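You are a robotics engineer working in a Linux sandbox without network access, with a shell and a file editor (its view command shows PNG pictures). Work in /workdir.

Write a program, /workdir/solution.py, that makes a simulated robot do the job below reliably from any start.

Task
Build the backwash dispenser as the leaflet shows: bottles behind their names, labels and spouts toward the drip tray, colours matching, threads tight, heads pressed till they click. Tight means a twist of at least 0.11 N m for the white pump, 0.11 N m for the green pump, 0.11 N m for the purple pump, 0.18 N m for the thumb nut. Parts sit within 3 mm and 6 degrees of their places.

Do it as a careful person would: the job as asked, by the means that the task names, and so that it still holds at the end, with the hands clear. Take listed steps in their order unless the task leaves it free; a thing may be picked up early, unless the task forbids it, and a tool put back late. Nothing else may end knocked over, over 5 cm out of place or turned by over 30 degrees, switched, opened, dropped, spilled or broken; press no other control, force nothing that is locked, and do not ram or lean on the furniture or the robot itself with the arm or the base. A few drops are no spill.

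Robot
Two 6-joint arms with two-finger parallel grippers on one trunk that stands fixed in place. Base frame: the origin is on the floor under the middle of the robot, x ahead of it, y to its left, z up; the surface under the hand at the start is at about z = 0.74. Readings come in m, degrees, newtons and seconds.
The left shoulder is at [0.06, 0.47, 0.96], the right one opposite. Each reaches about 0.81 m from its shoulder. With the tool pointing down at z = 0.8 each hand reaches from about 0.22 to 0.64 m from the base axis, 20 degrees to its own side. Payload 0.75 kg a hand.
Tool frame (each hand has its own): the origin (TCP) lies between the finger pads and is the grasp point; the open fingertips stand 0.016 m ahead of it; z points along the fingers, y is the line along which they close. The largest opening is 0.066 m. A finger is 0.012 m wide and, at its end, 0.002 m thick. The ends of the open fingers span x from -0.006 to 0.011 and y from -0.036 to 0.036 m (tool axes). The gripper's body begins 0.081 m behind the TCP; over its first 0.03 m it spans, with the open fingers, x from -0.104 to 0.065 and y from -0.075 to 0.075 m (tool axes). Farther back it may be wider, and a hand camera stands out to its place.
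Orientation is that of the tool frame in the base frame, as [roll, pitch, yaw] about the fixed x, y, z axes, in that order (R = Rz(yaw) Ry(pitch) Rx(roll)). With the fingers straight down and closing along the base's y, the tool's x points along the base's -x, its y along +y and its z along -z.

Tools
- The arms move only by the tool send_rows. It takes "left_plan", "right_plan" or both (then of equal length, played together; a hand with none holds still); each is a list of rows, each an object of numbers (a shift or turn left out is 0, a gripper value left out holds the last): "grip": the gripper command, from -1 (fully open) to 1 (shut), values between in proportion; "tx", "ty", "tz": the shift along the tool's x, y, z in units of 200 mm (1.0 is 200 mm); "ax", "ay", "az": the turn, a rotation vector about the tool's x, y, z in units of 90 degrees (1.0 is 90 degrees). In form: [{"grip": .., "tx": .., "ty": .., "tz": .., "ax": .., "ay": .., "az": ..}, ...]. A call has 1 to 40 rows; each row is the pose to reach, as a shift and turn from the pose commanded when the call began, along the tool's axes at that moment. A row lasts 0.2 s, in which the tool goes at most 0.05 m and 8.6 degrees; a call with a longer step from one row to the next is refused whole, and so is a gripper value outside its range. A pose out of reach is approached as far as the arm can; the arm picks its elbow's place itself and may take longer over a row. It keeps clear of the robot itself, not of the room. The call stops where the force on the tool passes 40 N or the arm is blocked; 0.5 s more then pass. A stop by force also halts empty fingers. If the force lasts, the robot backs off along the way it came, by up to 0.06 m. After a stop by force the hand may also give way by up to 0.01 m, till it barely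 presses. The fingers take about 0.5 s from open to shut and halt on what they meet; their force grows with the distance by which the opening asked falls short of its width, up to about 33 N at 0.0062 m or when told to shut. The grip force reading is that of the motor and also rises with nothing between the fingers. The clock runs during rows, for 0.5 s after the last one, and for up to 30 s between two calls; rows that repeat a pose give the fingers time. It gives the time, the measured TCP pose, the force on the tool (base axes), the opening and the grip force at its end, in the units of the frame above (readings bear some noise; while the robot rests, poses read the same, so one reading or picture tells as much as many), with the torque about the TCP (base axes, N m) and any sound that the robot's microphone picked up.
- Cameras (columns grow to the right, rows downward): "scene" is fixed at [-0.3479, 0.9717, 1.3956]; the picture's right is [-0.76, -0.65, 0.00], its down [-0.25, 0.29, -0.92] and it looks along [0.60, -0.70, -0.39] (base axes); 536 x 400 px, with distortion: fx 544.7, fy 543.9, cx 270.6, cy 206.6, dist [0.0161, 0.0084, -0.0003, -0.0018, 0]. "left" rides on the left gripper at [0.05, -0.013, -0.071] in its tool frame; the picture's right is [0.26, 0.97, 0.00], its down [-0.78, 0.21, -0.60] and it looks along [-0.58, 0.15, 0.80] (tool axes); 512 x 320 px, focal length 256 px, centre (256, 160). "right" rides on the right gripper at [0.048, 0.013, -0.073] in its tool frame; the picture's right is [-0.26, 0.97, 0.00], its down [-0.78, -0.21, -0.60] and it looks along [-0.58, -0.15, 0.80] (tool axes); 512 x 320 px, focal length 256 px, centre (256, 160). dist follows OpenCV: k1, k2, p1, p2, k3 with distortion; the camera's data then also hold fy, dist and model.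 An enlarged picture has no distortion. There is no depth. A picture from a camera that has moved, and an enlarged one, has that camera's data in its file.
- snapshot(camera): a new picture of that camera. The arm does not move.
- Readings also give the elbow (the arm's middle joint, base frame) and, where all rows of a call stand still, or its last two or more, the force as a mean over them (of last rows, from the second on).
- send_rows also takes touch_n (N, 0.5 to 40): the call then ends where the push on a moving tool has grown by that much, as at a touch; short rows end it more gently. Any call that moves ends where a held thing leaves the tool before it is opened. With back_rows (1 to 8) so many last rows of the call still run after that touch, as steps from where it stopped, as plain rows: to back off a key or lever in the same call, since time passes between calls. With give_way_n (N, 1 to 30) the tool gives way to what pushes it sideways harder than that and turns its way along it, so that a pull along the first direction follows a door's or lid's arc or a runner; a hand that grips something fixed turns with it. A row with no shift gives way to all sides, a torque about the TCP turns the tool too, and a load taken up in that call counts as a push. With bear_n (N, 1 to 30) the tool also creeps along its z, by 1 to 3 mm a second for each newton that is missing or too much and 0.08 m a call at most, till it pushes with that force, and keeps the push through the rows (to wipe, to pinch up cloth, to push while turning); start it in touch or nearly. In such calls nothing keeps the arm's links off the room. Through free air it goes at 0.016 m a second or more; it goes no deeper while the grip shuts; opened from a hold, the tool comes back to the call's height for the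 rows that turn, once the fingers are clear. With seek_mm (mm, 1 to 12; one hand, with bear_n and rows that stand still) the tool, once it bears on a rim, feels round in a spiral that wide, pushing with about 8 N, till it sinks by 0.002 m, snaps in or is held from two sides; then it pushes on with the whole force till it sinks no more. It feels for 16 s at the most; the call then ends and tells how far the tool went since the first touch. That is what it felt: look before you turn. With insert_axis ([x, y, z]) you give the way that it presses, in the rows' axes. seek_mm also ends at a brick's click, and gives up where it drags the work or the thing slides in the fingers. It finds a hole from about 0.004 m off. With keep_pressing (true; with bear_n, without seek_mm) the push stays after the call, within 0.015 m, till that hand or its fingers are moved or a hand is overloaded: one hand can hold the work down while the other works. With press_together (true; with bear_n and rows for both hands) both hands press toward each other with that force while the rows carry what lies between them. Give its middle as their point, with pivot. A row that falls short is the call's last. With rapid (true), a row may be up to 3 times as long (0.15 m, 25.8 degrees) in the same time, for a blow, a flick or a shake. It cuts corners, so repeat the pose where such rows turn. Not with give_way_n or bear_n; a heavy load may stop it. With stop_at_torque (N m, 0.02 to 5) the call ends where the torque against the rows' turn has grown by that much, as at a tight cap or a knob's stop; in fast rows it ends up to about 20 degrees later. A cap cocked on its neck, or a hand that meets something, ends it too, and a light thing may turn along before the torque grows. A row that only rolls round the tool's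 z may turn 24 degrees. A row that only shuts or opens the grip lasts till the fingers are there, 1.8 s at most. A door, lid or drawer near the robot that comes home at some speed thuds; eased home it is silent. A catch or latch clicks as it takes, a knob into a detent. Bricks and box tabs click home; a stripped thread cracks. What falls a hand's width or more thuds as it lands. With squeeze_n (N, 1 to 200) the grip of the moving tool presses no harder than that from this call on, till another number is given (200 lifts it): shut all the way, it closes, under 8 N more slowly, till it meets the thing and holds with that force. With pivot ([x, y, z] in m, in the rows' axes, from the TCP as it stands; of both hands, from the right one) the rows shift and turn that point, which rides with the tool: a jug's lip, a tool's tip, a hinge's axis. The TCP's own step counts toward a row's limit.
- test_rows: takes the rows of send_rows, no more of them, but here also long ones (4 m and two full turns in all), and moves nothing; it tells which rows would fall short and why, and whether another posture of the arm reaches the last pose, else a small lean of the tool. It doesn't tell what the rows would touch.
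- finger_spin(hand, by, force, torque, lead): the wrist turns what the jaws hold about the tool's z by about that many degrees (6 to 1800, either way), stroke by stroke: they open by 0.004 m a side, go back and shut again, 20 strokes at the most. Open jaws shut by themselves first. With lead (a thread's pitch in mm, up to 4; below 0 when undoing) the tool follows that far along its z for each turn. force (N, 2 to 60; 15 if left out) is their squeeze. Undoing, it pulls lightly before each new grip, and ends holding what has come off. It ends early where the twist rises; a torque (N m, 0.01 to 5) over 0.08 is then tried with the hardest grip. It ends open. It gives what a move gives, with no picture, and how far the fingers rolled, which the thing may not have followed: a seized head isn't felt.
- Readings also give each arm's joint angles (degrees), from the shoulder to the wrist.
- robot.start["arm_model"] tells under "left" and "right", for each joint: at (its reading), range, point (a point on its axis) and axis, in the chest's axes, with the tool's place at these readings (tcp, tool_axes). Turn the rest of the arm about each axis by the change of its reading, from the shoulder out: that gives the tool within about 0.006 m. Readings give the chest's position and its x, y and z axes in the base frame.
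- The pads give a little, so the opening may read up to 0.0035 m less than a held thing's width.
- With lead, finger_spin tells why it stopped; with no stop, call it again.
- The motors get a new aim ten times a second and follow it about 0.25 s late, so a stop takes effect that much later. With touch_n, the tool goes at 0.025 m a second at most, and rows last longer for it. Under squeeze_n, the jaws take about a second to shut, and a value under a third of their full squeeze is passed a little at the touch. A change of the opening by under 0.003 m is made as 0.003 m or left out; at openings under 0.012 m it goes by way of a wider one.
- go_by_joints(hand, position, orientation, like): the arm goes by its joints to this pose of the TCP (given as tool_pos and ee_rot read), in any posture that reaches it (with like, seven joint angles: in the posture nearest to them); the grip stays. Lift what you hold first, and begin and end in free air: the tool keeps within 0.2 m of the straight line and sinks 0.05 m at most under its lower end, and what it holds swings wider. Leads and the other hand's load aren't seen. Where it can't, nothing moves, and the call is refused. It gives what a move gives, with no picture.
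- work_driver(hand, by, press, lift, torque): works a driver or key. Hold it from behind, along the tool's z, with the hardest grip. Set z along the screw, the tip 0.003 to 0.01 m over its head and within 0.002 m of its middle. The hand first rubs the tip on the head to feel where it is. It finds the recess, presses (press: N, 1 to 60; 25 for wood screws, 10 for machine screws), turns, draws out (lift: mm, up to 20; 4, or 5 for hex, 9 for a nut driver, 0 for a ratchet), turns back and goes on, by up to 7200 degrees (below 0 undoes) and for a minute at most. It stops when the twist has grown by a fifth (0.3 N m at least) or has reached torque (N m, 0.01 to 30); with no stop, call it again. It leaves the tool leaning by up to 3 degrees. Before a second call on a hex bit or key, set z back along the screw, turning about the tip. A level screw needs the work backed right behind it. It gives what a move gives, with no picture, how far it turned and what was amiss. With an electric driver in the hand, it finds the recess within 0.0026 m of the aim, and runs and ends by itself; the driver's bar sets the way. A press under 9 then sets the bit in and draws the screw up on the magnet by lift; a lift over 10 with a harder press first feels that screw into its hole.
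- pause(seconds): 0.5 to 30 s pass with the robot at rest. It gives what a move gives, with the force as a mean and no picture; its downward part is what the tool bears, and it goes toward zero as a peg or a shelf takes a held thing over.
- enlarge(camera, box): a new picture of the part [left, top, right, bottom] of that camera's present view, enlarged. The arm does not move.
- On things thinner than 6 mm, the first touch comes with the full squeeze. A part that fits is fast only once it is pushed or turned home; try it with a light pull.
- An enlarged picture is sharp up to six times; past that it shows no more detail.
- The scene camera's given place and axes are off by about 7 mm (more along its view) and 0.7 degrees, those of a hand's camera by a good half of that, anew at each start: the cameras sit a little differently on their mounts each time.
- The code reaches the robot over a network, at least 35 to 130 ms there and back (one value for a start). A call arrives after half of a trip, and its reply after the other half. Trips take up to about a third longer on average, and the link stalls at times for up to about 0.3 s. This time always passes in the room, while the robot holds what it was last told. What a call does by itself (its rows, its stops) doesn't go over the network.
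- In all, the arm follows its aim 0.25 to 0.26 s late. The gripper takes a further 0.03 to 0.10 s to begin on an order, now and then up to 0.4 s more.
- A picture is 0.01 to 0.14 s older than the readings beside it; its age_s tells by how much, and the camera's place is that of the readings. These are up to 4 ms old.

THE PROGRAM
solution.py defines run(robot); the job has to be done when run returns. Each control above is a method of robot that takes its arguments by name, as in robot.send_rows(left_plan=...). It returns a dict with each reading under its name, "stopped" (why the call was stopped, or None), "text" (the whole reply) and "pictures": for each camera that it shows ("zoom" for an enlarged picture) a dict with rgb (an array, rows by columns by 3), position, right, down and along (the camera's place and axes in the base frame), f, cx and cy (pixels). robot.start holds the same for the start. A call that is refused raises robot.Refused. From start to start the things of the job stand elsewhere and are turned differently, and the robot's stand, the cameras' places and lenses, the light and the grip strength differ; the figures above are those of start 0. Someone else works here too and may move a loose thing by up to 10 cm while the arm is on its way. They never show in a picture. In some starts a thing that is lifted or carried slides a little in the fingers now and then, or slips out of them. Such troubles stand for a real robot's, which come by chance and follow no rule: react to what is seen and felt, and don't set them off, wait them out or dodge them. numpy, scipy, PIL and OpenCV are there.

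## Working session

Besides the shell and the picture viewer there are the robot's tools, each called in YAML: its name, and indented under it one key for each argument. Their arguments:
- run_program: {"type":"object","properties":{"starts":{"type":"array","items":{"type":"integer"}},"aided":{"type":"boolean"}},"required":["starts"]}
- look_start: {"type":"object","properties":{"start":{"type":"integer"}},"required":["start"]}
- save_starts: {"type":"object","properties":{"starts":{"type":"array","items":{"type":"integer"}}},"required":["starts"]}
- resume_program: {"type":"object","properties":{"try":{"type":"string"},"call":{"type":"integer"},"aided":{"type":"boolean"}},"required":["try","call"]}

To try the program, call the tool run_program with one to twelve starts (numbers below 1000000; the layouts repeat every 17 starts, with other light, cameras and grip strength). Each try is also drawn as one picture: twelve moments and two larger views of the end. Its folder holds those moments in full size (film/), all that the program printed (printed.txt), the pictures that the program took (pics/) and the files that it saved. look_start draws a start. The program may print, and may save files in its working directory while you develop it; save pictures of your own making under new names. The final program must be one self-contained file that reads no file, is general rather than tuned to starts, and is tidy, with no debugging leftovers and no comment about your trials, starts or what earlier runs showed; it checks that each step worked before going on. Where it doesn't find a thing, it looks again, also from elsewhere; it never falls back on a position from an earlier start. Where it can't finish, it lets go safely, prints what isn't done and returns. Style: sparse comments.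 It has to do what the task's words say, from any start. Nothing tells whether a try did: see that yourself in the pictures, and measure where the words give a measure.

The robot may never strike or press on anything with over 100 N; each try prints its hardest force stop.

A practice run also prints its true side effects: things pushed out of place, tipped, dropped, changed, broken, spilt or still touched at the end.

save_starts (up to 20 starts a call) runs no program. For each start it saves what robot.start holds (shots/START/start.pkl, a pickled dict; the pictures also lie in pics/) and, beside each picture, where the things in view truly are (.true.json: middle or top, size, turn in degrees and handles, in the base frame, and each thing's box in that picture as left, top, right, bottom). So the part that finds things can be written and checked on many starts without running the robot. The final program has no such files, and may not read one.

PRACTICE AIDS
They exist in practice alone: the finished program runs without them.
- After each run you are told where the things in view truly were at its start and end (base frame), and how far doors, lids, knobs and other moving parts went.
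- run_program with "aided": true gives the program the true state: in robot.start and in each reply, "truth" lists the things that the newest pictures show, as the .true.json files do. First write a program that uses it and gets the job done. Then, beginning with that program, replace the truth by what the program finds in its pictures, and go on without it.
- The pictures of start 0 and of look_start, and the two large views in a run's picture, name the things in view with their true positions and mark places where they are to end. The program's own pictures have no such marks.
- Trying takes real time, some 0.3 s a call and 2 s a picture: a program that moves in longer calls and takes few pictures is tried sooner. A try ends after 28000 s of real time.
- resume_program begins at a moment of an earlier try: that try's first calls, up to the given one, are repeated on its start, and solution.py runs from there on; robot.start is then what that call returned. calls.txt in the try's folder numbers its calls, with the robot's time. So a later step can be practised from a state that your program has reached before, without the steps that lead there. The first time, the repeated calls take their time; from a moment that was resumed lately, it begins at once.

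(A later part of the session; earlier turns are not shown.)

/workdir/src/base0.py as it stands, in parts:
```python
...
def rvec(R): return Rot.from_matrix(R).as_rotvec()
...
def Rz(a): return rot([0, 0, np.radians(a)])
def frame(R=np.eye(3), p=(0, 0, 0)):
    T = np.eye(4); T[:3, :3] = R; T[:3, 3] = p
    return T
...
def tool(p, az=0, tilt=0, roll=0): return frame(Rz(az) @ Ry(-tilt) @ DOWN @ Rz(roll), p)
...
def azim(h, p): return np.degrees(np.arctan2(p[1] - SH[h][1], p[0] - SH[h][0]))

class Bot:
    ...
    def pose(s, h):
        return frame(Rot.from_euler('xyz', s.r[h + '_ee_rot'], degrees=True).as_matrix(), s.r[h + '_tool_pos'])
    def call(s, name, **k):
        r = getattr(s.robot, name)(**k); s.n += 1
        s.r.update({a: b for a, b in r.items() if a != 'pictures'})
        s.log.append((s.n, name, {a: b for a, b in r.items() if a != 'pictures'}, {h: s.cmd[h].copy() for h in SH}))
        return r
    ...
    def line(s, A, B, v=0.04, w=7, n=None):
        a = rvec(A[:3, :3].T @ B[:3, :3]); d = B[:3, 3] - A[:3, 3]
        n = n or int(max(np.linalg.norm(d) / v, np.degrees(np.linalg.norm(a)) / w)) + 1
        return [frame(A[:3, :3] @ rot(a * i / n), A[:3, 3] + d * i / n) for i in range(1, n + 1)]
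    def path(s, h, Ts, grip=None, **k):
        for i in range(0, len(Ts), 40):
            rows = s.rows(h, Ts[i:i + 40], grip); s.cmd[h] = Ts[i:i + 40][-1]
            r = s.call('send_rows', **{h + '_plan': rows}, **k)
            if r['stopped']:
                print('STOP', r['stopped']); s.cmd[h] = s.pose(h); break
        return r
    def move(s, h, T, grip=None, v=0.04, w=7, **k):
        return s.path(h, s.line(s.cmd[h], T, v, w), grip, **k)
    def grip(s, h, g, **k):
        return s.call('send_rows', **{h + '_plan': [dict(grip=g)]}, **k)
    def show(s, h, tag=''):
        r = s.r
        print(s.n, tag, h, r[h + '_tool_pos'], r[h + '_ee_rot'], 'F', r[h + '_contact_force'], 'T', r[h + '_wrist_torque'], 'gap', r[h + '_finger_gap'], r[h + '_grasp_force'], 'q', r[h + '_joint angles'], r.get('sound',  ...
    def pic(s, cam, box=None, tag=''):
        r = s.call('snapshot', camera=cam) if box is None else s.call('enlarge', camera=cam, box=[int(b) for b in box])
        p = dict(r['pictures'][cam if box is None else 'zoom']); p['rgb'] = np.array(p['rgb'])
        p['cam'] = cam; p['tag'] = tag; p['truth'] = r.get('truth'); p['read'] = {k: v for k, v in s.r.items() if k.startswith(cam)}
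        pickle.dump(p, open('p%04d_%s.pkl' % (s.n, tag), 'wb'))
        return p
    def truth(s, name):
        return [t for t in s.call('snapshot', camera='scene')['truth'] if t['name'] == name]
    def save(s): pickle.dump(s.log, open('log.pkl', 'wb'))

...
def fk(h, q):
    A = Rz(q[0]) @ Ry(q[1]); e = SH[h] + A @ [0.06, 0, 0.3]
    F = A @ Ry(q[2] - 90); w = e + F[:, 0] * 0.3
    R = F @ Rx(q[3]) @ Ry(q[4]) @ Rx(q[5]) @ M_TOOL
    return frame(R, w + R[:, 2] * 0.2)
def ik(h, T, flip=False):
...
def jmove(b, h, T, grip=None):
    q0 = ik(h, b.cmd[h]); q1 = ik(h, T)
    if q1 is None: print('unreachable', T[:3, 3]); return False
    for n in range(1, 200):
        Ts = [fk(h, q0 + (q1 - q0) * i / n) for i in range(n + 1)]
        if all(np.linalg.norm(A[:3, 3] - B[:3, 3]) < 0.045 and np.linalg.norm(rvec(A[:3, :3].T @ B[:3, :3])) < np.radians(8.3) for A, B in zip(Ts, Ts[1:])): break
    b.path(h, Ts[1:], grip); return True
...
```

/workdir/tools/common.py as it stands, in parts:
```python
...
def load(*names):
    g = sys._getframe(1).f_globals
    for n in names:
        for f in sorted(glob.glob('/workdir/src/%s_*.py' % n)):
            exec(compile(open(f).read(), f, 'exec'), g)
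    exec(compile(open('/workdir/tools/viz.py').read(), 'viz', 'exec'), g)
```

```bash
cd /workdir && cat > exp/e4.py <<'E'
def run(robot):
    import sys; sys.stdout = open('out.txt', 'w', buffering=1)
    b = Bot(robot); rng = np.random.default_rng(0); rec = []
    st = [t for t in robot.start['truth'] if 'stand' in t['name']][0]
    S = frame(Rz(st['yaw'] + 90), st['centre'][:2] + [0.74])
    jmove(b, 'left', tool([0.25, 0.5, 1.1]))
    h = 'right'; p = [0.57, -0.03, 0.95]; T = tool(p, azim(h, p), 42)
    jmove(b, h, tool([0.5, -0.1, 1.05], 40, 30)); jmove(b, h, T); q0 = ik(h, T)
    def go(tag, Q):
        b.path(h, [fk(h, q) for q in Q]); rec.append((tag, Q[-1], b.pose(h), b.r[h + '_contact_force'], b.r[h + '_wrist_torque'], b.r['clock']))
    for k in list(range(1, 13)) + list(range(11, -13, -1)) + list(range(-11, 7)): go('stair', [q0 + 0.15 * k])
    for i in range(4): go('rest', [q0 + 0.9] * 3)
    for i in range(8):
        q = q0 + rng.normal(0, 0.6, 6); go('jump', [q])
        go('dither', [q + a * (-1) ** k * np.array([.7, 1, .7, .7, .7, .9]) for k, a in enumerate(np.linspace(1.3, 0, 14))])
    for i in range(6):
        q = q0 + rng.normal(0, 0.6, 6); go('jump', [q])
        go('slow', [q + a * (-1) ** (k // 2) * np.array([.7, 1, .7, .7, .7, .9]) for k, a in enumerate(np.linspace(1.0, 0, 20))])
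    pickle.dump(rec, open('rec.pkl', 'wb'))
    for T, q in ((tool([0.5, -0.25, 1.05], 30, 30, 150), None), (tool([0.45, -0.3, 1.05], 30, 80, 0), None), (tool([0.45, -0.2, 1.05], 30, 20, 0), None)):
        q = ik(h, T); q = ik(h, T, True) if q is None or abs(q[3]) > 90 else q; t0 = b.r['clock']
        r = b.call('go_by_joints', hand=h, position=list(T[:3, 3]), orientation=list(Rot.from_matrix(T[:3, :3]).as_euler('xyz', degrees=True)), like=list(np.insert(q, 2, 0)))
        print(q.round(1), r['clock'] - t0, r['text'][:300]); b.cmd[h] = T; b.show(h); b.path(h, [T]); b.show(h)
    for h, s in (('right', -1), ('left', 1)):
        st = b.truth('dispenser stand')[0]; S = frame(Rz(st['yaw'] + 90), st['centre'][:2] + [0.74])
        post = (S @ [0.036, 0.128 * s, 0.075, 1])[:3]
        az = azim(h, post)
        back = tool(post, az, 45) @ frame(p=[0, 0, -0.07])
        jmove(b, h, frame(p=[0, 0, 0.1]) @ back); b.move(h, back)
        b.move(h, tool(post, az, 45), v=0.02); b.grip(h, 1)
        b.move(h, frame(p=[-0.09, 0, 0]) @ b.cmd[h], v=0.006); b.show(h); b.move(h, b.pose(h)); b.grip(h, -1)
        b.move(h, frame(p=[-.03, .05 * s, 0.17]) @ b.cmd[h]); jmove(b, h, tool([0.25, 0.45 * s, 1.1]))
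    b.save()
E
cat src/base0.py exp/e4.py > solution.py
```

```text
(no output)
```

run_program:
  starts: [2]
  aided: true

```text
start 2: the program crashed; ended at 54 s after 63 calls; force stops 0; side effects: none; picture: runs/007_start2/film.png
truly, at the start (base frame, m): shampoo refill bottle middle [0.517, 0.334, 0.802], turned -85.0 degrees; conditioner refill bottle middle [0.525, 0.501, 0.802], turned -10.0 degrees; toner refill bottle middle [0.532, 0.232, 0.802], turned -130.0 degrees; locking bar middle [0.648, 0.342, 0.758], turned -93.0 degrees; drip tray middle [0.433, -0.097, 0.749], turned 82.0 degrees; drip grid middle [0.371, 0.336, 0.755], turned 88.0 degrees; white pump middle [0.41, -0.349, 0.752], turned 175.0 degrees; white pump head middle [0.497, -0.28, 0.749], turned -78.0 degrees; green pump middle [0.383, -0.25, 0.752], turned 148.0 degrees; green pump head middle [0.495, -0.416, 0.749], turned 27.0 degrees; purple pump middle [0.645, -0.273, 0.756], turned -93.0 degrees; purple pump head middle [0.533, -0.194, 0.749], turned 54.0 degrees; thumb nut middle [0.358, -0.361, 0.748], turned 86.0 degrees; thumb nut middle [0.345, -0.423, 0.748], turned 5.0 degrees; dispenser stand middle [0.574, 0.021, 0.804], turned -93.0 degrees; pump holder middle [0.613, -0.282, 0.796], turned -93.0 degrees
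truly, at the end (base frame, m): shampoo refill bottle middle [0.517, 0.334, 0.802], turned -85.0 degrees; conditioner refill bottle middle [0.525, 0.501, 0.802], turned -10.0 degrees; toner refill bottle middle [0.532, 0.232, 0.802], turned -130.0 degrees; locking bar middle [0.648, 0.342, 0.758], turned -93.0 degrees; drip tray middle [0.433, -0.097, 0.749], turned 82.0 degrees; drip grid middle [0.371, 0.336, 0.755], turned 88.0 degrees; white pump middle [0.41, -0.349, 0.752], turned 175.0 degrees; white pump head middle [0.497, -0.28, 0.749], turned -78.0 degrees; green pump middle [0.383, -0.25, 0.752], turned 148.0 degrees; green pump head middle [0.495, -0.416, 0.749], turned 27.0 degrees; purple pump middle [0.645, -0.273, 0.756], turned -93.0 degrees; purple pump head middle [0.533, -0.194, 0.749], turned 54.0 degrees; thumb nut middle [0.358, -0.361, 0.748], turned 86.0 degrees; thumb nut middle [0.345, -0.423, 0.748], turned 5.0 degrees; dispenser stand middle [0.574, 0.021, 0.804], turned -93.0 degrees; leaflet middle [0.838, 0.006, 0.873], turned -93.0 degrees
Traceback (most recent call last):
  File "solution.py", line 116, in run
    go('dither', [q + a * (-1) ** k * np.array([.7, 1, .7, .7, .7, .9]) for k, a in enumerate(np.linspace(1.3, 0, 14))])
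    ~~^^^^^^^^^^^^^^^^^^^^^^^^^^^^^^^^^^^^^^^^^^^^^^^^^^^^^^^^^^^^^^^^^^^^^^^^^^^^^^^^^^^^^^^^^^^^^^^^^^^^^^^^^^^^^^^^^^
  File "solution.py", line 111, in go
    b.path(h, [fk(h, q) for q in Q]); rec.append((tag, Q[-1], b.pose(h), b.r[h + '_contact_force'], b.r[h + '_wrist_torque'], b.r['clock']))
    ~~~~~~^^^^^^^^^^^^^^^^^^^^^^^^^^
  File "solution.py", line 44, in path
    r = s.call('send_rows', **{h + '_plan': rows}, **k)
  File "solution.py", line 25, in call
    r = getattr(s.robot, name)(**k); s.n += 1
Refused: row 2 steps farther than a row can; nothing moved
```

```bash
cd /workdir && sed -i 's/\[.7, 1, .7, .7, .7, .9\]/[.7, 1, -.7, .7, .7, -.9]/' exp/e4.py && cat src/base0.py exp/e4.py > solution.py
```

```text
(no output)
```

run_program:
  starts: [2]
  aided: true

```text
start 2: the program crashed; ended at 143 s after 106 calls; force stops 0; side effects: none; picture: runs/008_start2/film.png
truly, at the start (base frame, m): shampoo refill bottle middle [0.517, 0.334, 0.802], turned -85.0 degrees; conditioner refill bottle middle [0.525, 0.501, 0.802], turned -10.0 degrees; toner refill bottle middle [0.532, 0.232, 0.802], turned -130.0 degrees; locking bar middle [0.648, 0.342, 0.758], turned -93.0 degrees; drip tray middle [0.433, -0.097, 0.749], turned 82.0 degrees; drip grid middle [0.371, 0.336, 0.755], turned 88.0 degrees; white pump middle [0.41, -0.349, 0.752], turned 175.0 degrees; white pump head middle [0.497, -0.28, 0.749], turned -78.0 degrees; green pump middle [0.383, -0.25, 0.752], turned 148.0 degrees; green pump head middle [0.495, -0.416, 0.749], turned 27.0 degrees; purple pump middle [0.645, -0.273, 0.756], turned -93.0 degrees; purple pump head middle [0.533, -0.194, 0.749], turned 54.0 degrees; thumb nut middle [0.358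, -0.361, 0.748], turned 86.0 degrees; thumb nut middle [0.345, -0.423, 0.748], turned 5.0 degrees; dispenser stand middle [0.574, 0.021, 0.804], turned -93.0 degrees; pump holder middle [0.613, -0.282, 0.796], turned -93.0 degrees
truly, at the end (base frame, m): shampoo refill bottle middle [0.517, 0.334, 0.802], turned -85.0 degrees; conditioner refill bottle middle [0.525, 0.501, 0.802], turned -10.0 degrees; toner refill bottle middle [0.532, 0.232, 0.802], turned -130.0 degrees; locking bar middle [0.648, 0.342, 0.758], turned -93.0 degrees; drip tray middle [0.433, -0.097, 0.749], turned 82.0 degrees; drip grid middle [0.371, 0.336, 0.755], turned 88.0 degrees; white pump middle [0.41, -0.349, 0.752], turned 175.0 degrees; white pump head middle [0.497, -0.28, 0.749], turned -78.0 degrees; green pump middle [0.383, -0.25, 0.752], turned 148.0 degrees; green pump head middle [0.495, -0.416, 0.749], turned 27.0 degrees; purple pump middle [0.645, -0.273, 0.756], turned -93.0 degrees; purple pump head middle [0.533, -0.194, 0.749], turned 54.0 degrees; thumb nut middle [0.358, -0.361, 0.748], turned 86.0 degrees; thumb nut middle [0.345, -0.423, 0.748], turned 5.0 degrees
Traceback (most recent call last):
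  File "solution.py", line 126, in run
    st = b.truth('dispenser stand')[0]; S = frame(Rz(st['yaw'] + 90), st['centre'][:2] + [0.74])
         ~~~~~~~~~~~~~~~~~~~~~~~~~~^^^
IndexError: list index out of range
```

```bash
cd /workdir && cut -c1-330 runs/008_start2/out.txt; cat > tmp/m8.py <<'E'
import numpy as np,pickle,glob
np.set_printoptions(precision=2,suppress=True,linewidth=170)
exec(open('src/base0.py').read())
R=pickle.load(open('runs/008_start2/rec.pkl','rb')); q0=R[0][1]-.15
for i,(tag,qc,T,F,M,t) in enumerate(R):
    q=ik('right',T)
    if tag in('stair','rest'):
        if i%2==0: print(tag,round((qc-q0)[0],2),q-q0,F)
    elif tag!='jump': print(tag,q-qc,(T[:3,3]-fk('right',qc)[:3,3])*1000,F, 'before',ik('right',R[i-1][2])-qc)
E
python tmp/m8.py
```

```text
[ 25.7   6.5  88.9   2.6  54.7 144.7] 2.5 clock: 121.2
left_tool_pos: [0.2513, 0.5001, 1.0969]
left_ee_rot: [-179.0, 0.1, 180.0]
left_contact_force: [2.1, -0.5, 2.0]
left_wrist_torque: [0.05, -0.05, 0.04]
left_finger_gap: 0.0659
left_grasp_force: 0.0
left_joint angles: [-10.0, -30.7, 0.0, 111.5, 1.0, 99.4, -9.9]
left_elbow: [-0.0411, 0.4522
90  right [0.5005, -0.2475, 1.0353] [164.8, -24.2, 64.1] F [3.7, 1.9, 1.2] T [-0.03, -0.03, 0.05] gap 0.0659 0.0 q [25.9, 8.1, 0.0, 89.1, 2.8, 54.5, 143.9] 
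91  right [0.4997, -0.2479, 1.0347] [165.1, -24.0, 63.8] F [3.1, 0.3, -0.3] T [-0.02, -0.03, 0.08] gap 0.0659 0.0 q [25.9, 8.1, 0.0, 89.1, 2.8, 54.8, 144.2] 
[ 18.1 -12.9 140.  -24.7 -29.2  19.8] 2.4000000000000057 clock: 124.4
left_tool_pos: [0.2513, 0.5001, 1.0969]
left_ee_rot: [-179.0, 0.1, 180.0]
left_contact_force: [1.1, -0.9, 2.2]
left_wrist_torque: [-0.01, 0.0, 0.02]
left_finger_gap: 0.0659
left_grasp_force: 0.1
left_joint angles: [-10.0, -30.7, 0.0, 111.5, 1.0, 99.4, -9.9]
left_elbow: [-0.0411, 0.4522,
92  right [0.4502, -0.2978, 1.0396] [178.2, 78.5, -151.7] F [3.0, 1.3, 0.4] T [0.0, 0.03, 0.0] gap 0.0659 0.1 q [18.6, -11.7, 0.0, 140.0, -24.0, -28.7, 19.3] 
93  right [0.4496, -0.298, 1.0398] [179.5, 78.5, -150.2] F [2.3, 2.5, -1.8] T [-0.02, -0.02, -0.03] gap 0.0659 0.0 q [18.4, -11.8, 0.0, 140.1, -24.8, -28.8, 19.7] 
[35.5  9.  82.7 -2.  68.4  5.9] 2.5999999999999943 clock: 127.8
left_tool_pos: [0.2513, 0.5001, 1.0969]
left_ee_rot: [-179.0, 0.1, -179.9]
left_contact_force: [2.3, -1.1, 1.4]
left_wrist_torque: [0.02, -0.02, 0.03]
left_finger_gap: 0.0659
left_grasp_force: 0.1
left_joint angles: [-10.0, -30.7, 0.0, 111.5, 1.0, 99.4, -9.9]
left_elbow: [-0.0411, 0.452
94  right [0.4493, -0.2041, 1.0404] [-179.9, 18.9, -150.7] F [-3.0, -2.1, -1.5] T [0.03, -0.01, -0.04] gap 0.0659 0.0 q [35.1, 9.4, 0.0, 83.8, -2.1, 68.0, 6.3] 
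95  right [0.4493, -0.2041, 1.0404] [-179.9, 18.9, -150.7] F [-3.0, -3.0, -1.5] T [0.05, -0.05, -0.03] gap 0.0659 0.0 q [35.1, 9.4, 0.0, 83.8, -2.1, 68.1, 6.3] 
STOP stopped in row 11 (right hand): the held thing left the tool; the commanded pose is now the measured one
101  right [0.5364, -0.115, 0.7918] [-179.4, 42.7, -146.1] F [1.2, 0.0, -0.1] T [0.01, 0.0, 0.04] gap 0.0 25.3 q [37.8, 41.3, 0.0, 92.6, -42.1, 4.9, 44.8] 
stair 0.15 [-0.38  0.05  0.31  0.1   0.44 -0.15] [-3.3, -2.3, 0.1]
stair 0.45 [0.03 0.56 0.08 0.31 0.76 0.23] [-1.0, 0.3, 0.1]
stair 0.75 [ 0.51  1.06 -0.11  0.58  1.13  0.78] [0.3, 0.7, 2.0]
stair 1.05 [0.75 1.24 0.23 1.07 1.59 0.93] [-0.8, -1.2, 1.3]
stair 1.35 [0.96 1.43 0.98 1.34 1.53 1.07] [-0.7, -0.8, 0.9]
stair 1.65 [1.25 1.54 1.03 1.67 2.25 1.25] [0.8, 0.3, 0.6]
stair 1.65 [1.49 1.67 1.25 1.46 2.49 1.78] [0.1, 0.4, 1.3]
stair 1.35 [1.45 1.69 1.23 1.41 1.91 1.28] [0.2, 0.3, 0.6]
stair 1.05 [1.36 1.6  1.19 1.16 1.86 1.15] [-1.9, -1.4, -1.4]
stair 0.75 [1.21 1.61 0.6  0.33 1.57 1.  ] [-1.2, -1.0, -0.4]
stair 0.45 [0.83 1.62 0.5  0.62 1.17 0.39] [-1.7, -2.1, -1.5]
stair 0.15 [0.56 1.62 0.39 0.41 0.38 0.34] [2.1, 1.5, -2.1]
stair -0.15 [ 0.34  1.51 -0.19 -0.08  0.68  0.  ] [0.8, 0.3, -2.5]
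stair -0.45 [ 0.02  0.99 -0.3  -0.97 -0.3   0.09] [2.7, 2.9, -1.4]
stair -0.75 [-0.37  1.02 -1.06 -0.54 -0.27 -0.75] [2.9, 4.6, -0.7]
stair -1.05 [-0.57  0.9  -1.57 -1.3   0.13 -0.83] [0.7, 0.8, -2.9]
stair -1.35 [-0.94  0.47 -1.94 -1.67 -0.32 -1.27] [2.9, 2.0, -0.6]
stair -1.65 [-1.28  0.19 -2.02 -1.58 -0.66 -1.33] [2.8, 2.3, -1.1]
stair -1.65 [-1.35 -0.24 -1.75 -1.37 -1.53 -1.83] [5.9, 5.3, -0.1]
stair -1.35 [-1.27 -0.29 -1.62 -1.28 -0.66 -1.34] [-2.1, -2.0, -1.6]
stair -1.05 [-1.32 -0.3  -1.65 -0.81 -0.61 -1.6 ] [2.2, 2.1, 0.6]
stair -0.75 [-1.12 -0.28 -0.84 -0.62 -0.71 -1.19] [3.3, 2.4, 0.8]
stair -0.45 [-0.93 -0.28 -0.64  0.02 -0.09 -0.78] [-3.9, -3.1, -0.9]
stair -0.15 [-0.56 -0.3  -0.04  0.09 -0.27 -0.57] [-1.3, -0.4, 0.7]
stair 0.15 [-0.1  -0.06 -0.13 -0.09  0.78  0.13] [-1.8, -2.4, 0.6]
stair 0.45 [ 0.04 -0.01  0.52  0.88  0.39 -0.05] [0.1, 1.2, 1.9]
stair 0.75 [0.61 0.55 0.59 0.44 1.24 0.9 ] [-3.7, -2.8, 0.2]
rest 0.9 [0.66 0.75 0.74 0.52 1.39 1.04] [-1.7, -2.2, 0.2]
rest 0.9 [0.66 0.75 0.74 0.52 1.39 1.04] [-2.3, -2.8, 0.9]
dither [ 0.13  0.7  -0.28  0.22  0.4  -0.07] [-1.48  1.33 -7.  ] [-3.8, -1.4, -0.4] before [0.32 0.86 0.17 0.19 0.68 0.33]
dither [-0.03  0.88 -0.39  0.08  0.73 -0.15] [-0.46 -0.71 -9.17] [-3.3, -3.5, -0.9] before [-0.5   0.05  0.3   0.53  0.47 -0.25]
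dither [ 0.03  1.18 -0.32 -0.11  0.74  0.11] [ -0.86  -0.54 -13.26] [-0.7, -0.6, -0.9] before [ 0.12  1.45 -0.74 -0.21  0.99  0.02]
dither [ 0.02  0.51 -0.09  0.41  0.52 -0.44] [-1.7   0.09 -6.56] [-0.5, -1.2, -0.6] before [-0.31  0.43 -0.34 -0.15  0.46 -0.19]
dither [ 0.07  0.75  0.39 -0.08  0.12  0.13] [ -1.77  -0.76 -12.04] [0.7, 1.1, -0.7] before [-0.26  1.12 -0.77  0.22  0.92 -0.2 ]
dither [ 0.05  0.92 -0.37  0.33  0.94 -0.16] [ -1.97   0.16 -10.19] [-1.9, -0.4, -1.0] before [ 0.25  0.88  0.13  0.13  0.29 -0.08]
dither [-0.09  0.87 -0.9   0.32  0.76 -0.35] [ 0.88  0.39 -5.27] [3.3, 3.0, 0.6] before [-0.17  0.88 -0.93 -0.12  0.91 -0.6 ]
dither [-0.03  0.65 -0.18 -0.13  0.72 -0.19] [-0.71 -1.56 -7.9 ] [-3.0, -2.3, -0.5] before [-0.32  0.3  -0.38 -0.01  0.47 -0.29]
slow [-0.06  0.41 -0.31 -0.29  0.69  0.08] [ 0.23 -1.62 -4.14] [0.5, -0.2, 1.2] before [-0.27  0.34 -0.31 -0.15  0.88  0.36]
slow [-0.02  0.96  0.    0.49  0.46 -0.62] [ -1.7   -0.36 -12.34] [-2.3, -1.8, -1.9] before [ 0.42  1.02 -0.35 -0.51  0.35  0.42]
slow [-0.07  1.05 -0.39 -0.14  0.7  -0.  ] [  0.19  -1.38 -10.95] [-0.9, -1.5, -0.6] before [-0.5   1.82 -0.88  0.14  0.52 -0.32]
slow [-0.05  0.67 -0.29 -0.38  0.4   0.05] [ 0.74 -1.34 -6.62] [2.0, 2.8, 0.2] before [-0.13 -0.14  0.2  -0.08  0.72 -0.18]
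slow [ 0.01  1.1  -0.   -0.22  0.38  0.14] [ -0.79  -1.18 -13.69] [0.8, 0.9, -1.1] before [ 0.27  1.51 -0.1  -0.46  0.27 -0.08]
slow [ 0.    1.06 -0.27 -0.01  0.51  0.04] [ -0.69  -0.63 -11.66] [3.6, 2.8, -0.6] before [ 0.26  0.13 -0.18  0.17  0.45  0.04]
```

```bash
cd /workdir && cat > exp/e5.py <<'E'
def run(robot):
    import sys; sys.stdout = open('out.txt', 'w', buffering=1)
    b = Bot(robot); rng = np.random.default_rng(0); rec = []
    st = [t for t in robot.start['truth'] if 'stand' in t['name']][0]
    jmove(b, 'left', tool([0.25, 0.5, 1.1]))
    h = 'right'; p = [0.57, -0.03, 0.95]; T = tool(p, azim(h, p), 42)
    jmove(b, h, tool([0.5, -0.1, 1.05], 40, 30)); jmove(b, h, T); q0 = ik(h, T)
    def go(tag, Ts, **k):
        b.path(h, Ts, **k); rec.append((tag, Ts[-1], b.pose(h), b.r[h + '_contact_force'], b.r[h + '_wrist_torque'], b.r['clock']))
    for i in range(3): go('zero', [T])
    for a in (1e-5, 1e-4, 3e-4, 1e-3):
        for i in range(16): go('alt%g' % a, [frame(p=[0, a * (i % 2), 0]) @ T])
    for i in range(16): go('hold', [frame(p=[0, 1e-3 * (i % 2), 0]) @ T] * 4)
    for i in range(16): go('slow', b.line(b.cmd[h], frame(p=[0, 1e-3 * (i % 2), 0]) @ T, n=10))
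    for i in range(16): go('touch', [frame(p=[0, 1e-3 * (i % 2), 0]) @ T], touch_n=20)
    for ax in range(3):
        for k in list(range(1, 9)) + list(range(7, -9, -1)) + list(range(-7, 1)): go('stair%d' % ax, [frame(p=np.eye(3)[ax] * k * 1e-3 * (1 + (ax == 2))) @ T])
    pickle.dump(rec, open('rec.pkl', 'wb'))
    for h, s in (('right', -1), ('left', 1)):
        S = frame(Rz(st['yaw'] + 90), st['centre'][:2] + [0.74])
        post = (S @ [0.036, 0.128 * s, 0.085, 1])[:3]
        az = azim(h, post)
        back = tool(post, az, 45) @ frame(p=[-0.004, 0, -0.07])
        jmove(b, h, frame(p=[0, 0, 0.1]) @ back); b.move(h, back)
        b.move(h, tool(post, az, 45) @ frame(p=[-0.006, 0, 0.004]), v=0.02); b.grip(h, 1); b.show(h); b.pic(h, tag='post')
        b.move(h, frame(p=[-0.085, 0, 0]) @ b.cmd[h], v=0.006); b.show(h); b.move(h, b.pose(h)); b.grip(h, -1)
        b.move(h, frame(p=[-.03, .05 * s, 0.17]) @ b.cmd[h])
        jmove(b, h, tool([0.3, 0.1 * s, 1.1]))
        st = [t for t in b.call('snapshot', camera=h)['truth'] if 'stand' in t['name']][0]; print(st)
        jmove(b, h, tool([0.25, 0.45 * s, 1.1]))
    b.save()
E
cat src/base0.py exp/e5.py > solution.py
```

```text
(no output)
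```

run_program:
  starts: [16]
  aided: true

```text
start 16: the program ran to its end; ended at 244 s after 238 calls; force stops 0; side effects: none; picture: runs/009_start16/film.png
truly, at the start (base frame, m): shampoo refill bottle middle [0.347, 0.208, 0.802], turned -76.0 degrees; conditioner refill bottle middle [0.438, 0.409, 0.802], turned 89.0 degrees; toner refill bottle middle [0.446, 0.221, 0.802], turned 128.0 degrees; locking bar middle [0.582, 0.355, 0.758], turned -91.0 degrees; drip tray middle [0.341, -0.14, 0.749], turned -101.0 degrees; drip grid middle [0.362, 0.411, 0.755], turned -94.0 degrees; white pump middle [0.354, -0.334, 0.752], turned -7.0 degrees; white pump head middle [0.51, -0.348, 0.749], turned -125.0 degrees; green pump middle [0.688, -0.222, 0.752], turned -71.0 degrees; green pump head middle [0.561, -0.465, 0.749], turned -68.0 degrees; purple pump middle [0.468, -0.465, 0.753], turned -4.0 degrees; purple pump head middle [0.475, -0.265, 0.749], turned -65.0 degrees; thumb nut middle [0.396, 0.03, 0.748], turned -4.0 degrees; thumb nut middle [0.375, -0.494, 0.748], turned -66.0 degrees; dispenser stand middle [0.523, 0.013, 0.804], turned -90.0 degrees; pump holder middle [0.601, -0.302, 0.796], turned -92.0 degrees
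truly, at the end (base frame, m): shampoo refill bottle middle [0.347, 0.208, 0.802], turned -76.0 degrees; conditioner refill bottle middle [0.438, 0.409, 0.802], turned 89.0 degrees; toner refill bottle middle [0.445, 0.221, 0.802], turned 128.0 degrees; locking bar middle [0.582, 0.355, 0.758], turned -91.0 degrees; drip tray middle [0.341, -0.14, 0.749], turned -101.0 degrees; drip grid middle [0.362, 0.411, 0.755], turned -94.0 degrees; white pump middle [0.354, -0.334, 0.752], turned -7.0 degrees; white pump head middle [0.51, -0.348, 0.749], turned -125.0 degrees; green pump middle [0.688, -0.222, 0.752], turned -71.0 degrees; green pump head middle [0.561, -0.465, 0.749], turned -68.0 degrees; purple pump middle [0.468, -0.465, 0.753], turned -4.0 degrees; purple pump head middle [0.475, -0.265, 0.749], turned -65.0 degrees; thumb nut middle [0.39, 0.029, 0.748], turned 1.0 degrees; thumb nut middle [0.375, -0.494, 0.748], turned -66.0 degrees
```

```bash
cd /workdir && cut -c1-230 runs/009_start16/out.txt; cat > tmp/m8.py <<'E'
import numpy as np,pickle,glob
np.set_printoptions(precision=1,suppress=True,linewidth=200)
exec(open('src/base0.py').read())
R=pickle.load(open('runs/009_start16/rec.pkl','rb')); T0=R[0][1]; G={}
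for tag,C,T,F,M,t in R: G.setdefault(tag,[]).append(np.r_[(T[:3,3]-T0[:3,3])*1000,np.degrees(rvec(T[:3,:3]@T0[:3,:3].T)),ik('right',T)-ik('right',T0)])
for k,v in G.items():
    v=np.array(v)
    if k.startswith('stair'): print(k); print(v[:,:3].T)
    else: print(k,' '.join('%.2f'%x for x in v.std(0)),'\n  ',v[:,1])
E
python tmp/m8.py
```

```text
218  right [0.5618, -0.1095, 0.8266] [179.5, 44.8, -145.0] F [-1.5, -1.5, 0.9] T [-0.02, 0.05, 0.01] gap 0.0117 29.0 q [35.7, 40.2, 0.0, 87.3, 0.3, 7.8, 0.2] 
STOP stopped in row 15 (right hand): the held thing left the tool; the commanded pose is now the measured one
220  right [0.4779, -0.107, 0.82] [179.7, 44.2, -144.5] F [0.9, -0.6, 0.8] T [0.01, -0.01, 0.06] gap 0.0 23.0 q [42.6, 32.2, 0.0, 104.8, -100.8, 4.7, 105.9] 
{'name': 'dispenser stand', 'centre': [0.502, 0.004, 0.804], 'size': [0.292, 0.152, 0.128], 'yaw': -99.0, 'tilt': 0, 'foot_top_z': [0.74, 0.868]}
230  left [0.5616, 0.1218, 0.8248] [-179.4, 44.5, 145.9] F [-3.3, 2.3, 1.2] T [-0.06, -0.05, -0.02] gap 0.0117 28.9 q [34.7, 39.3, 0.0, 89.3, 1.4, 7.0, -1.0] 
232  left [0.5029, 0.1505, 0.8165] [-179.9, 43.9, 150.2] F [10.7, 5.0, 0.8] T [-0.08, 0.05, 0.04] gap 0.0127 29.6 q [37.8, 31.7, 0.0, 106.4, -108.1, 5.7, 113.9] 
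{'name': 'dispenser stand', 'centre': [0.48, 0.016, 0.804], 'size': [0.292, 0.152, 0.128], 'yaw': -89.0, 'tilt': 0, 'foot_top_z': [0.74, 0.868]}
zero 0.00 0.00 0.00 0.00 0.00 0.00 0.00 0.00 0.00 0.00 0.00 0.00 
   [-3.7 -3.7 -3.7]
alt1e-05 0.04 0.00 0.00 0.00 0.00 0.00 0.00 0.01 0.02 0.00 0.01 0.00 
   [-3.7 -3.7 -3.7 -3.7 -3.7 -3.7 -3.7 -3.7 -3.7 -3.7 -3.7 -3.7 -3.7 -3.7 -3.7 -3.7]
alt0.0001 0.19 0.34 0.11 0.03 0.01 0.03 0.02 0.08 0.13 0.04 0.02 0.06 
   [-3.7 -2.6 -2.4 -2.3 -2.3 -2.3 -2.3 -2.3 -2.3 -2.3 -2.3 -2.3 -2.3 -2.3 -2.3 -2.3]
alt0.0003 0.23 0.20 0.43 0.07 0.05 0.03 0.02 0.02 0.08 0.09 0.07 0.08 
   [-2.3 -1.7 -1.7 -1.7 -1.7 -1.5 -1.5 -1.5 -1.5 -1.5 -1.5 -1.5 -1.5 -1.5 -1.5 -1.5]
alt0.001 0.13 0.15 0.23 0.00 0.00 0.00 0.01 0.05 0.05 0.01 0.02 0.02 
   [-1.5 -1.2 -1.  -1.  -1.  -1.  -1.  -0.9 -0.9 -0.9 -1.  -0.9 -0.9 -0.9 -0.9 -0.9]
hold 0.09 0.14 0.23 0.00 0.00 0.00 0.01 0.03 0.05 0.01 0.03 0.02 
   [-1.  -1.  -1.  -1.  -1.  -1.  -1.  -1.  -1.  -1.  -1.  -1.  -1.  -0.7 -0.6 -0.6]
slow 0.08 0.23 0.65 0.03 0.04 0.03 0.02 0.03 0.08 0.05 0.07 0.06 
   [-0.3 -0.3 -0.2 -0.1 -0.2 -0.7 -0.7 -0.7 -0.7 -0.6 -0.6 -0.6 -0.2 -0.2 -0.2 -0.2]
touch 0.09 0.08 0.37 0.02 0.03 0.03 0.01 0.02 0.04 0.05 0.02 0.07 
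   [-0.2 -0.3 -0.1 -0.1 -0.3 -0.3 -0.3 -0.3 -0.3 -0.3 -0.3 -0.4 -0.4 -0.3 -0.3 -0.3]
stair0
[[  1.2   1.4   1.8   1.9   1.9   3.    4.2   5.6   5.9   6.2   6.3   6.3   5.1   4.1   3.8   2.7   2.4   0.5   0.2  -1.4  -1.7  -3.3  -3.7  -4.6  -4.8  -4.9  -5.1  -5.1  -3.7  -3.7  -2.9  -2.9]
 [ -0.2   0.    0.7   0.8   1.4   1.8   2.1   1.6   1.6   2.    2.2   2.2   1.   -0.5  -0.7  -1.6  -1.8  -1.5  -1.7  -1.6  -1.2  -1.   -0.5  -1.   -1.1  -1.3  -1.2  -1.2   0.3   0.9   1.8   1.9]
 [ -1.7  -2.   -1.4  -1.4  -0.8  -0.9   0.3  -0.3   0.1   0.3  -0.3  -0.4  -5.9 -10.  -11.6 -15.  -16.  -16.6 -16.8 -16.  -15.5 -15.9 -15.9 -16.1 -16.3 -16.5 -16.5 -16.5 -10.7  -8.8  -5.6  -5.4]]
stair1
[[ -1.9  -1.8  -0.9   0.1   0.4   0.5   0.5   0.8   0.9   0.8  -0.1  -0.4  -0.8  -1.2  -2.2  -2.3  -2.4  -2.2  -2.4  -2.9  -2.3  -1.9  -2.   -2.   -2.1  -2.1  -2.   -1.8  -1.2  -1.    0.2   1.3]
 [  2.7   2.6   3.3   3.4   3.3   3.6   4.8   5.6   5.7   5.8   5.3   5.5   5.3   5.1   4.4   3.7   2.8   1.8   1.   -0.1  -0.8  -2.5  -3.2  -3.2  -4.3  -4.4  -4.4  -4.2  -3.6  -3.7  -3.2  -2.8]
 [ -2.   -2.   -1.6  -1.9  -1.6  -0.8  -1.2   0.1   0.    0.   -2.2  -3.6  -5.1  -6.3  -9.4 -10.9 -12.2 -14.1 -15.2 -15.5 -15.5 -15.6 -15.7 -15.8 -16.7 -16.7 -16.7 -14.7 -13.2 -12.9  -8.4  -6. ]]
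stair2
[[  0.5   0.2   0.3   0.4   0.3   0.1  -0.1   0.1   0.4   1.    1.3   2.    1.9   1.7   1.1   1.2   1.2   1.2   1.8   2.1   2.3   2.2   1.9   2.2   2.    0.8   0.6   0.7   0.7   1.4   1.3   1.2]
 [ -2.4  -2.6  -3.   -2.9  -2.9  -3.1  -3.3  -3.   -2.8  -2.5  -1.8  -1.4  -1.5  -1.4  -1.9  -1.9  -1.9  -1.9  -1.4  -1.2  -1.   -1.   -1.3  -0.9  -1.4  -1.9  -2.6  -2.2  -2.4  -1.7  -1.7  -1.9]
 [ -6.1  -6.4  -5.3  -4.4  -3.9  -2.8  -3.   -0.5   0.    0.4   0.9   1.5   0.   -1.2  -5.1  -5.5  -6.4  -6.5  -5.6  -5.9  -6.   -7.  -10.5 -11.2 -12.9 -13.6 -14.5 -12.5 -11.3  -7.8  -7.9  -8.1]]
```

```bash
cd /workdir && cat > tools/plot.py <<'E'
import numpy as np, cv2
def plot(panels, out='tmp/a.png', w=600, h=150, cols=2):
    ims=[]
    for name,ys in panels:
        im=np.full((h,w,3),255,np.uint8); lo=min(np.min(y) for y in ys); hi=max(np.max(y) for y in ys)+1e-9
        for y,c in zip(ys,[(200,0,0),(0,0,220),(0,150,0),(0,0,0),(0,160,200),(200,0,200)]):
            P=np.c_[np.linspace(5,w-5,len(y)),h-5-(np.array(y)-lo)/(hi-lo)*(h-20)].astype(np.int32); cv2.polylines(im,[P],False,c,1,cv2.LINE_AA)
            for p in P: cv2.circle(im,tuple(map(int,p)),1,c,-1)
        cv2.putText(im,'%s [%.2f %.2f]'%(name,lo,hi),(3,11),0,0.4,(0,0,0)); cv2.rectangle(im,(0,0),(w-1,h-1),(180,)*3); ims.append(im)
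    while len(ims)%cols: ims.append(ims[0]*0)
    cv2.imwrite(out,np.vstack([np.hstack(ims[i:i+cols]) for i in range(0,len(ims),cols)]))
E
cat > tmp/m8.py <<'E'
import sys; sys.path.insert(0,'tools')
from plot import plot
exec(open('src/base0.py').read())
A=pickle.load(open('runs/008_start2/rec.pkl','rb'))[:58]; B=pickle.load(open('runs/009_start16/rec.pkl','rb'))[-110:]
plot([('q%d'%(j+1),[[(r[1] if r[1].ndim==1 else ik('right',r[1]))[j] for r in R],[ik('right',r[2])[j] for r in R]]) for j in range(6) for R in (A,B)])
E
python tmp/m8.py
```

```text
(no output)
```

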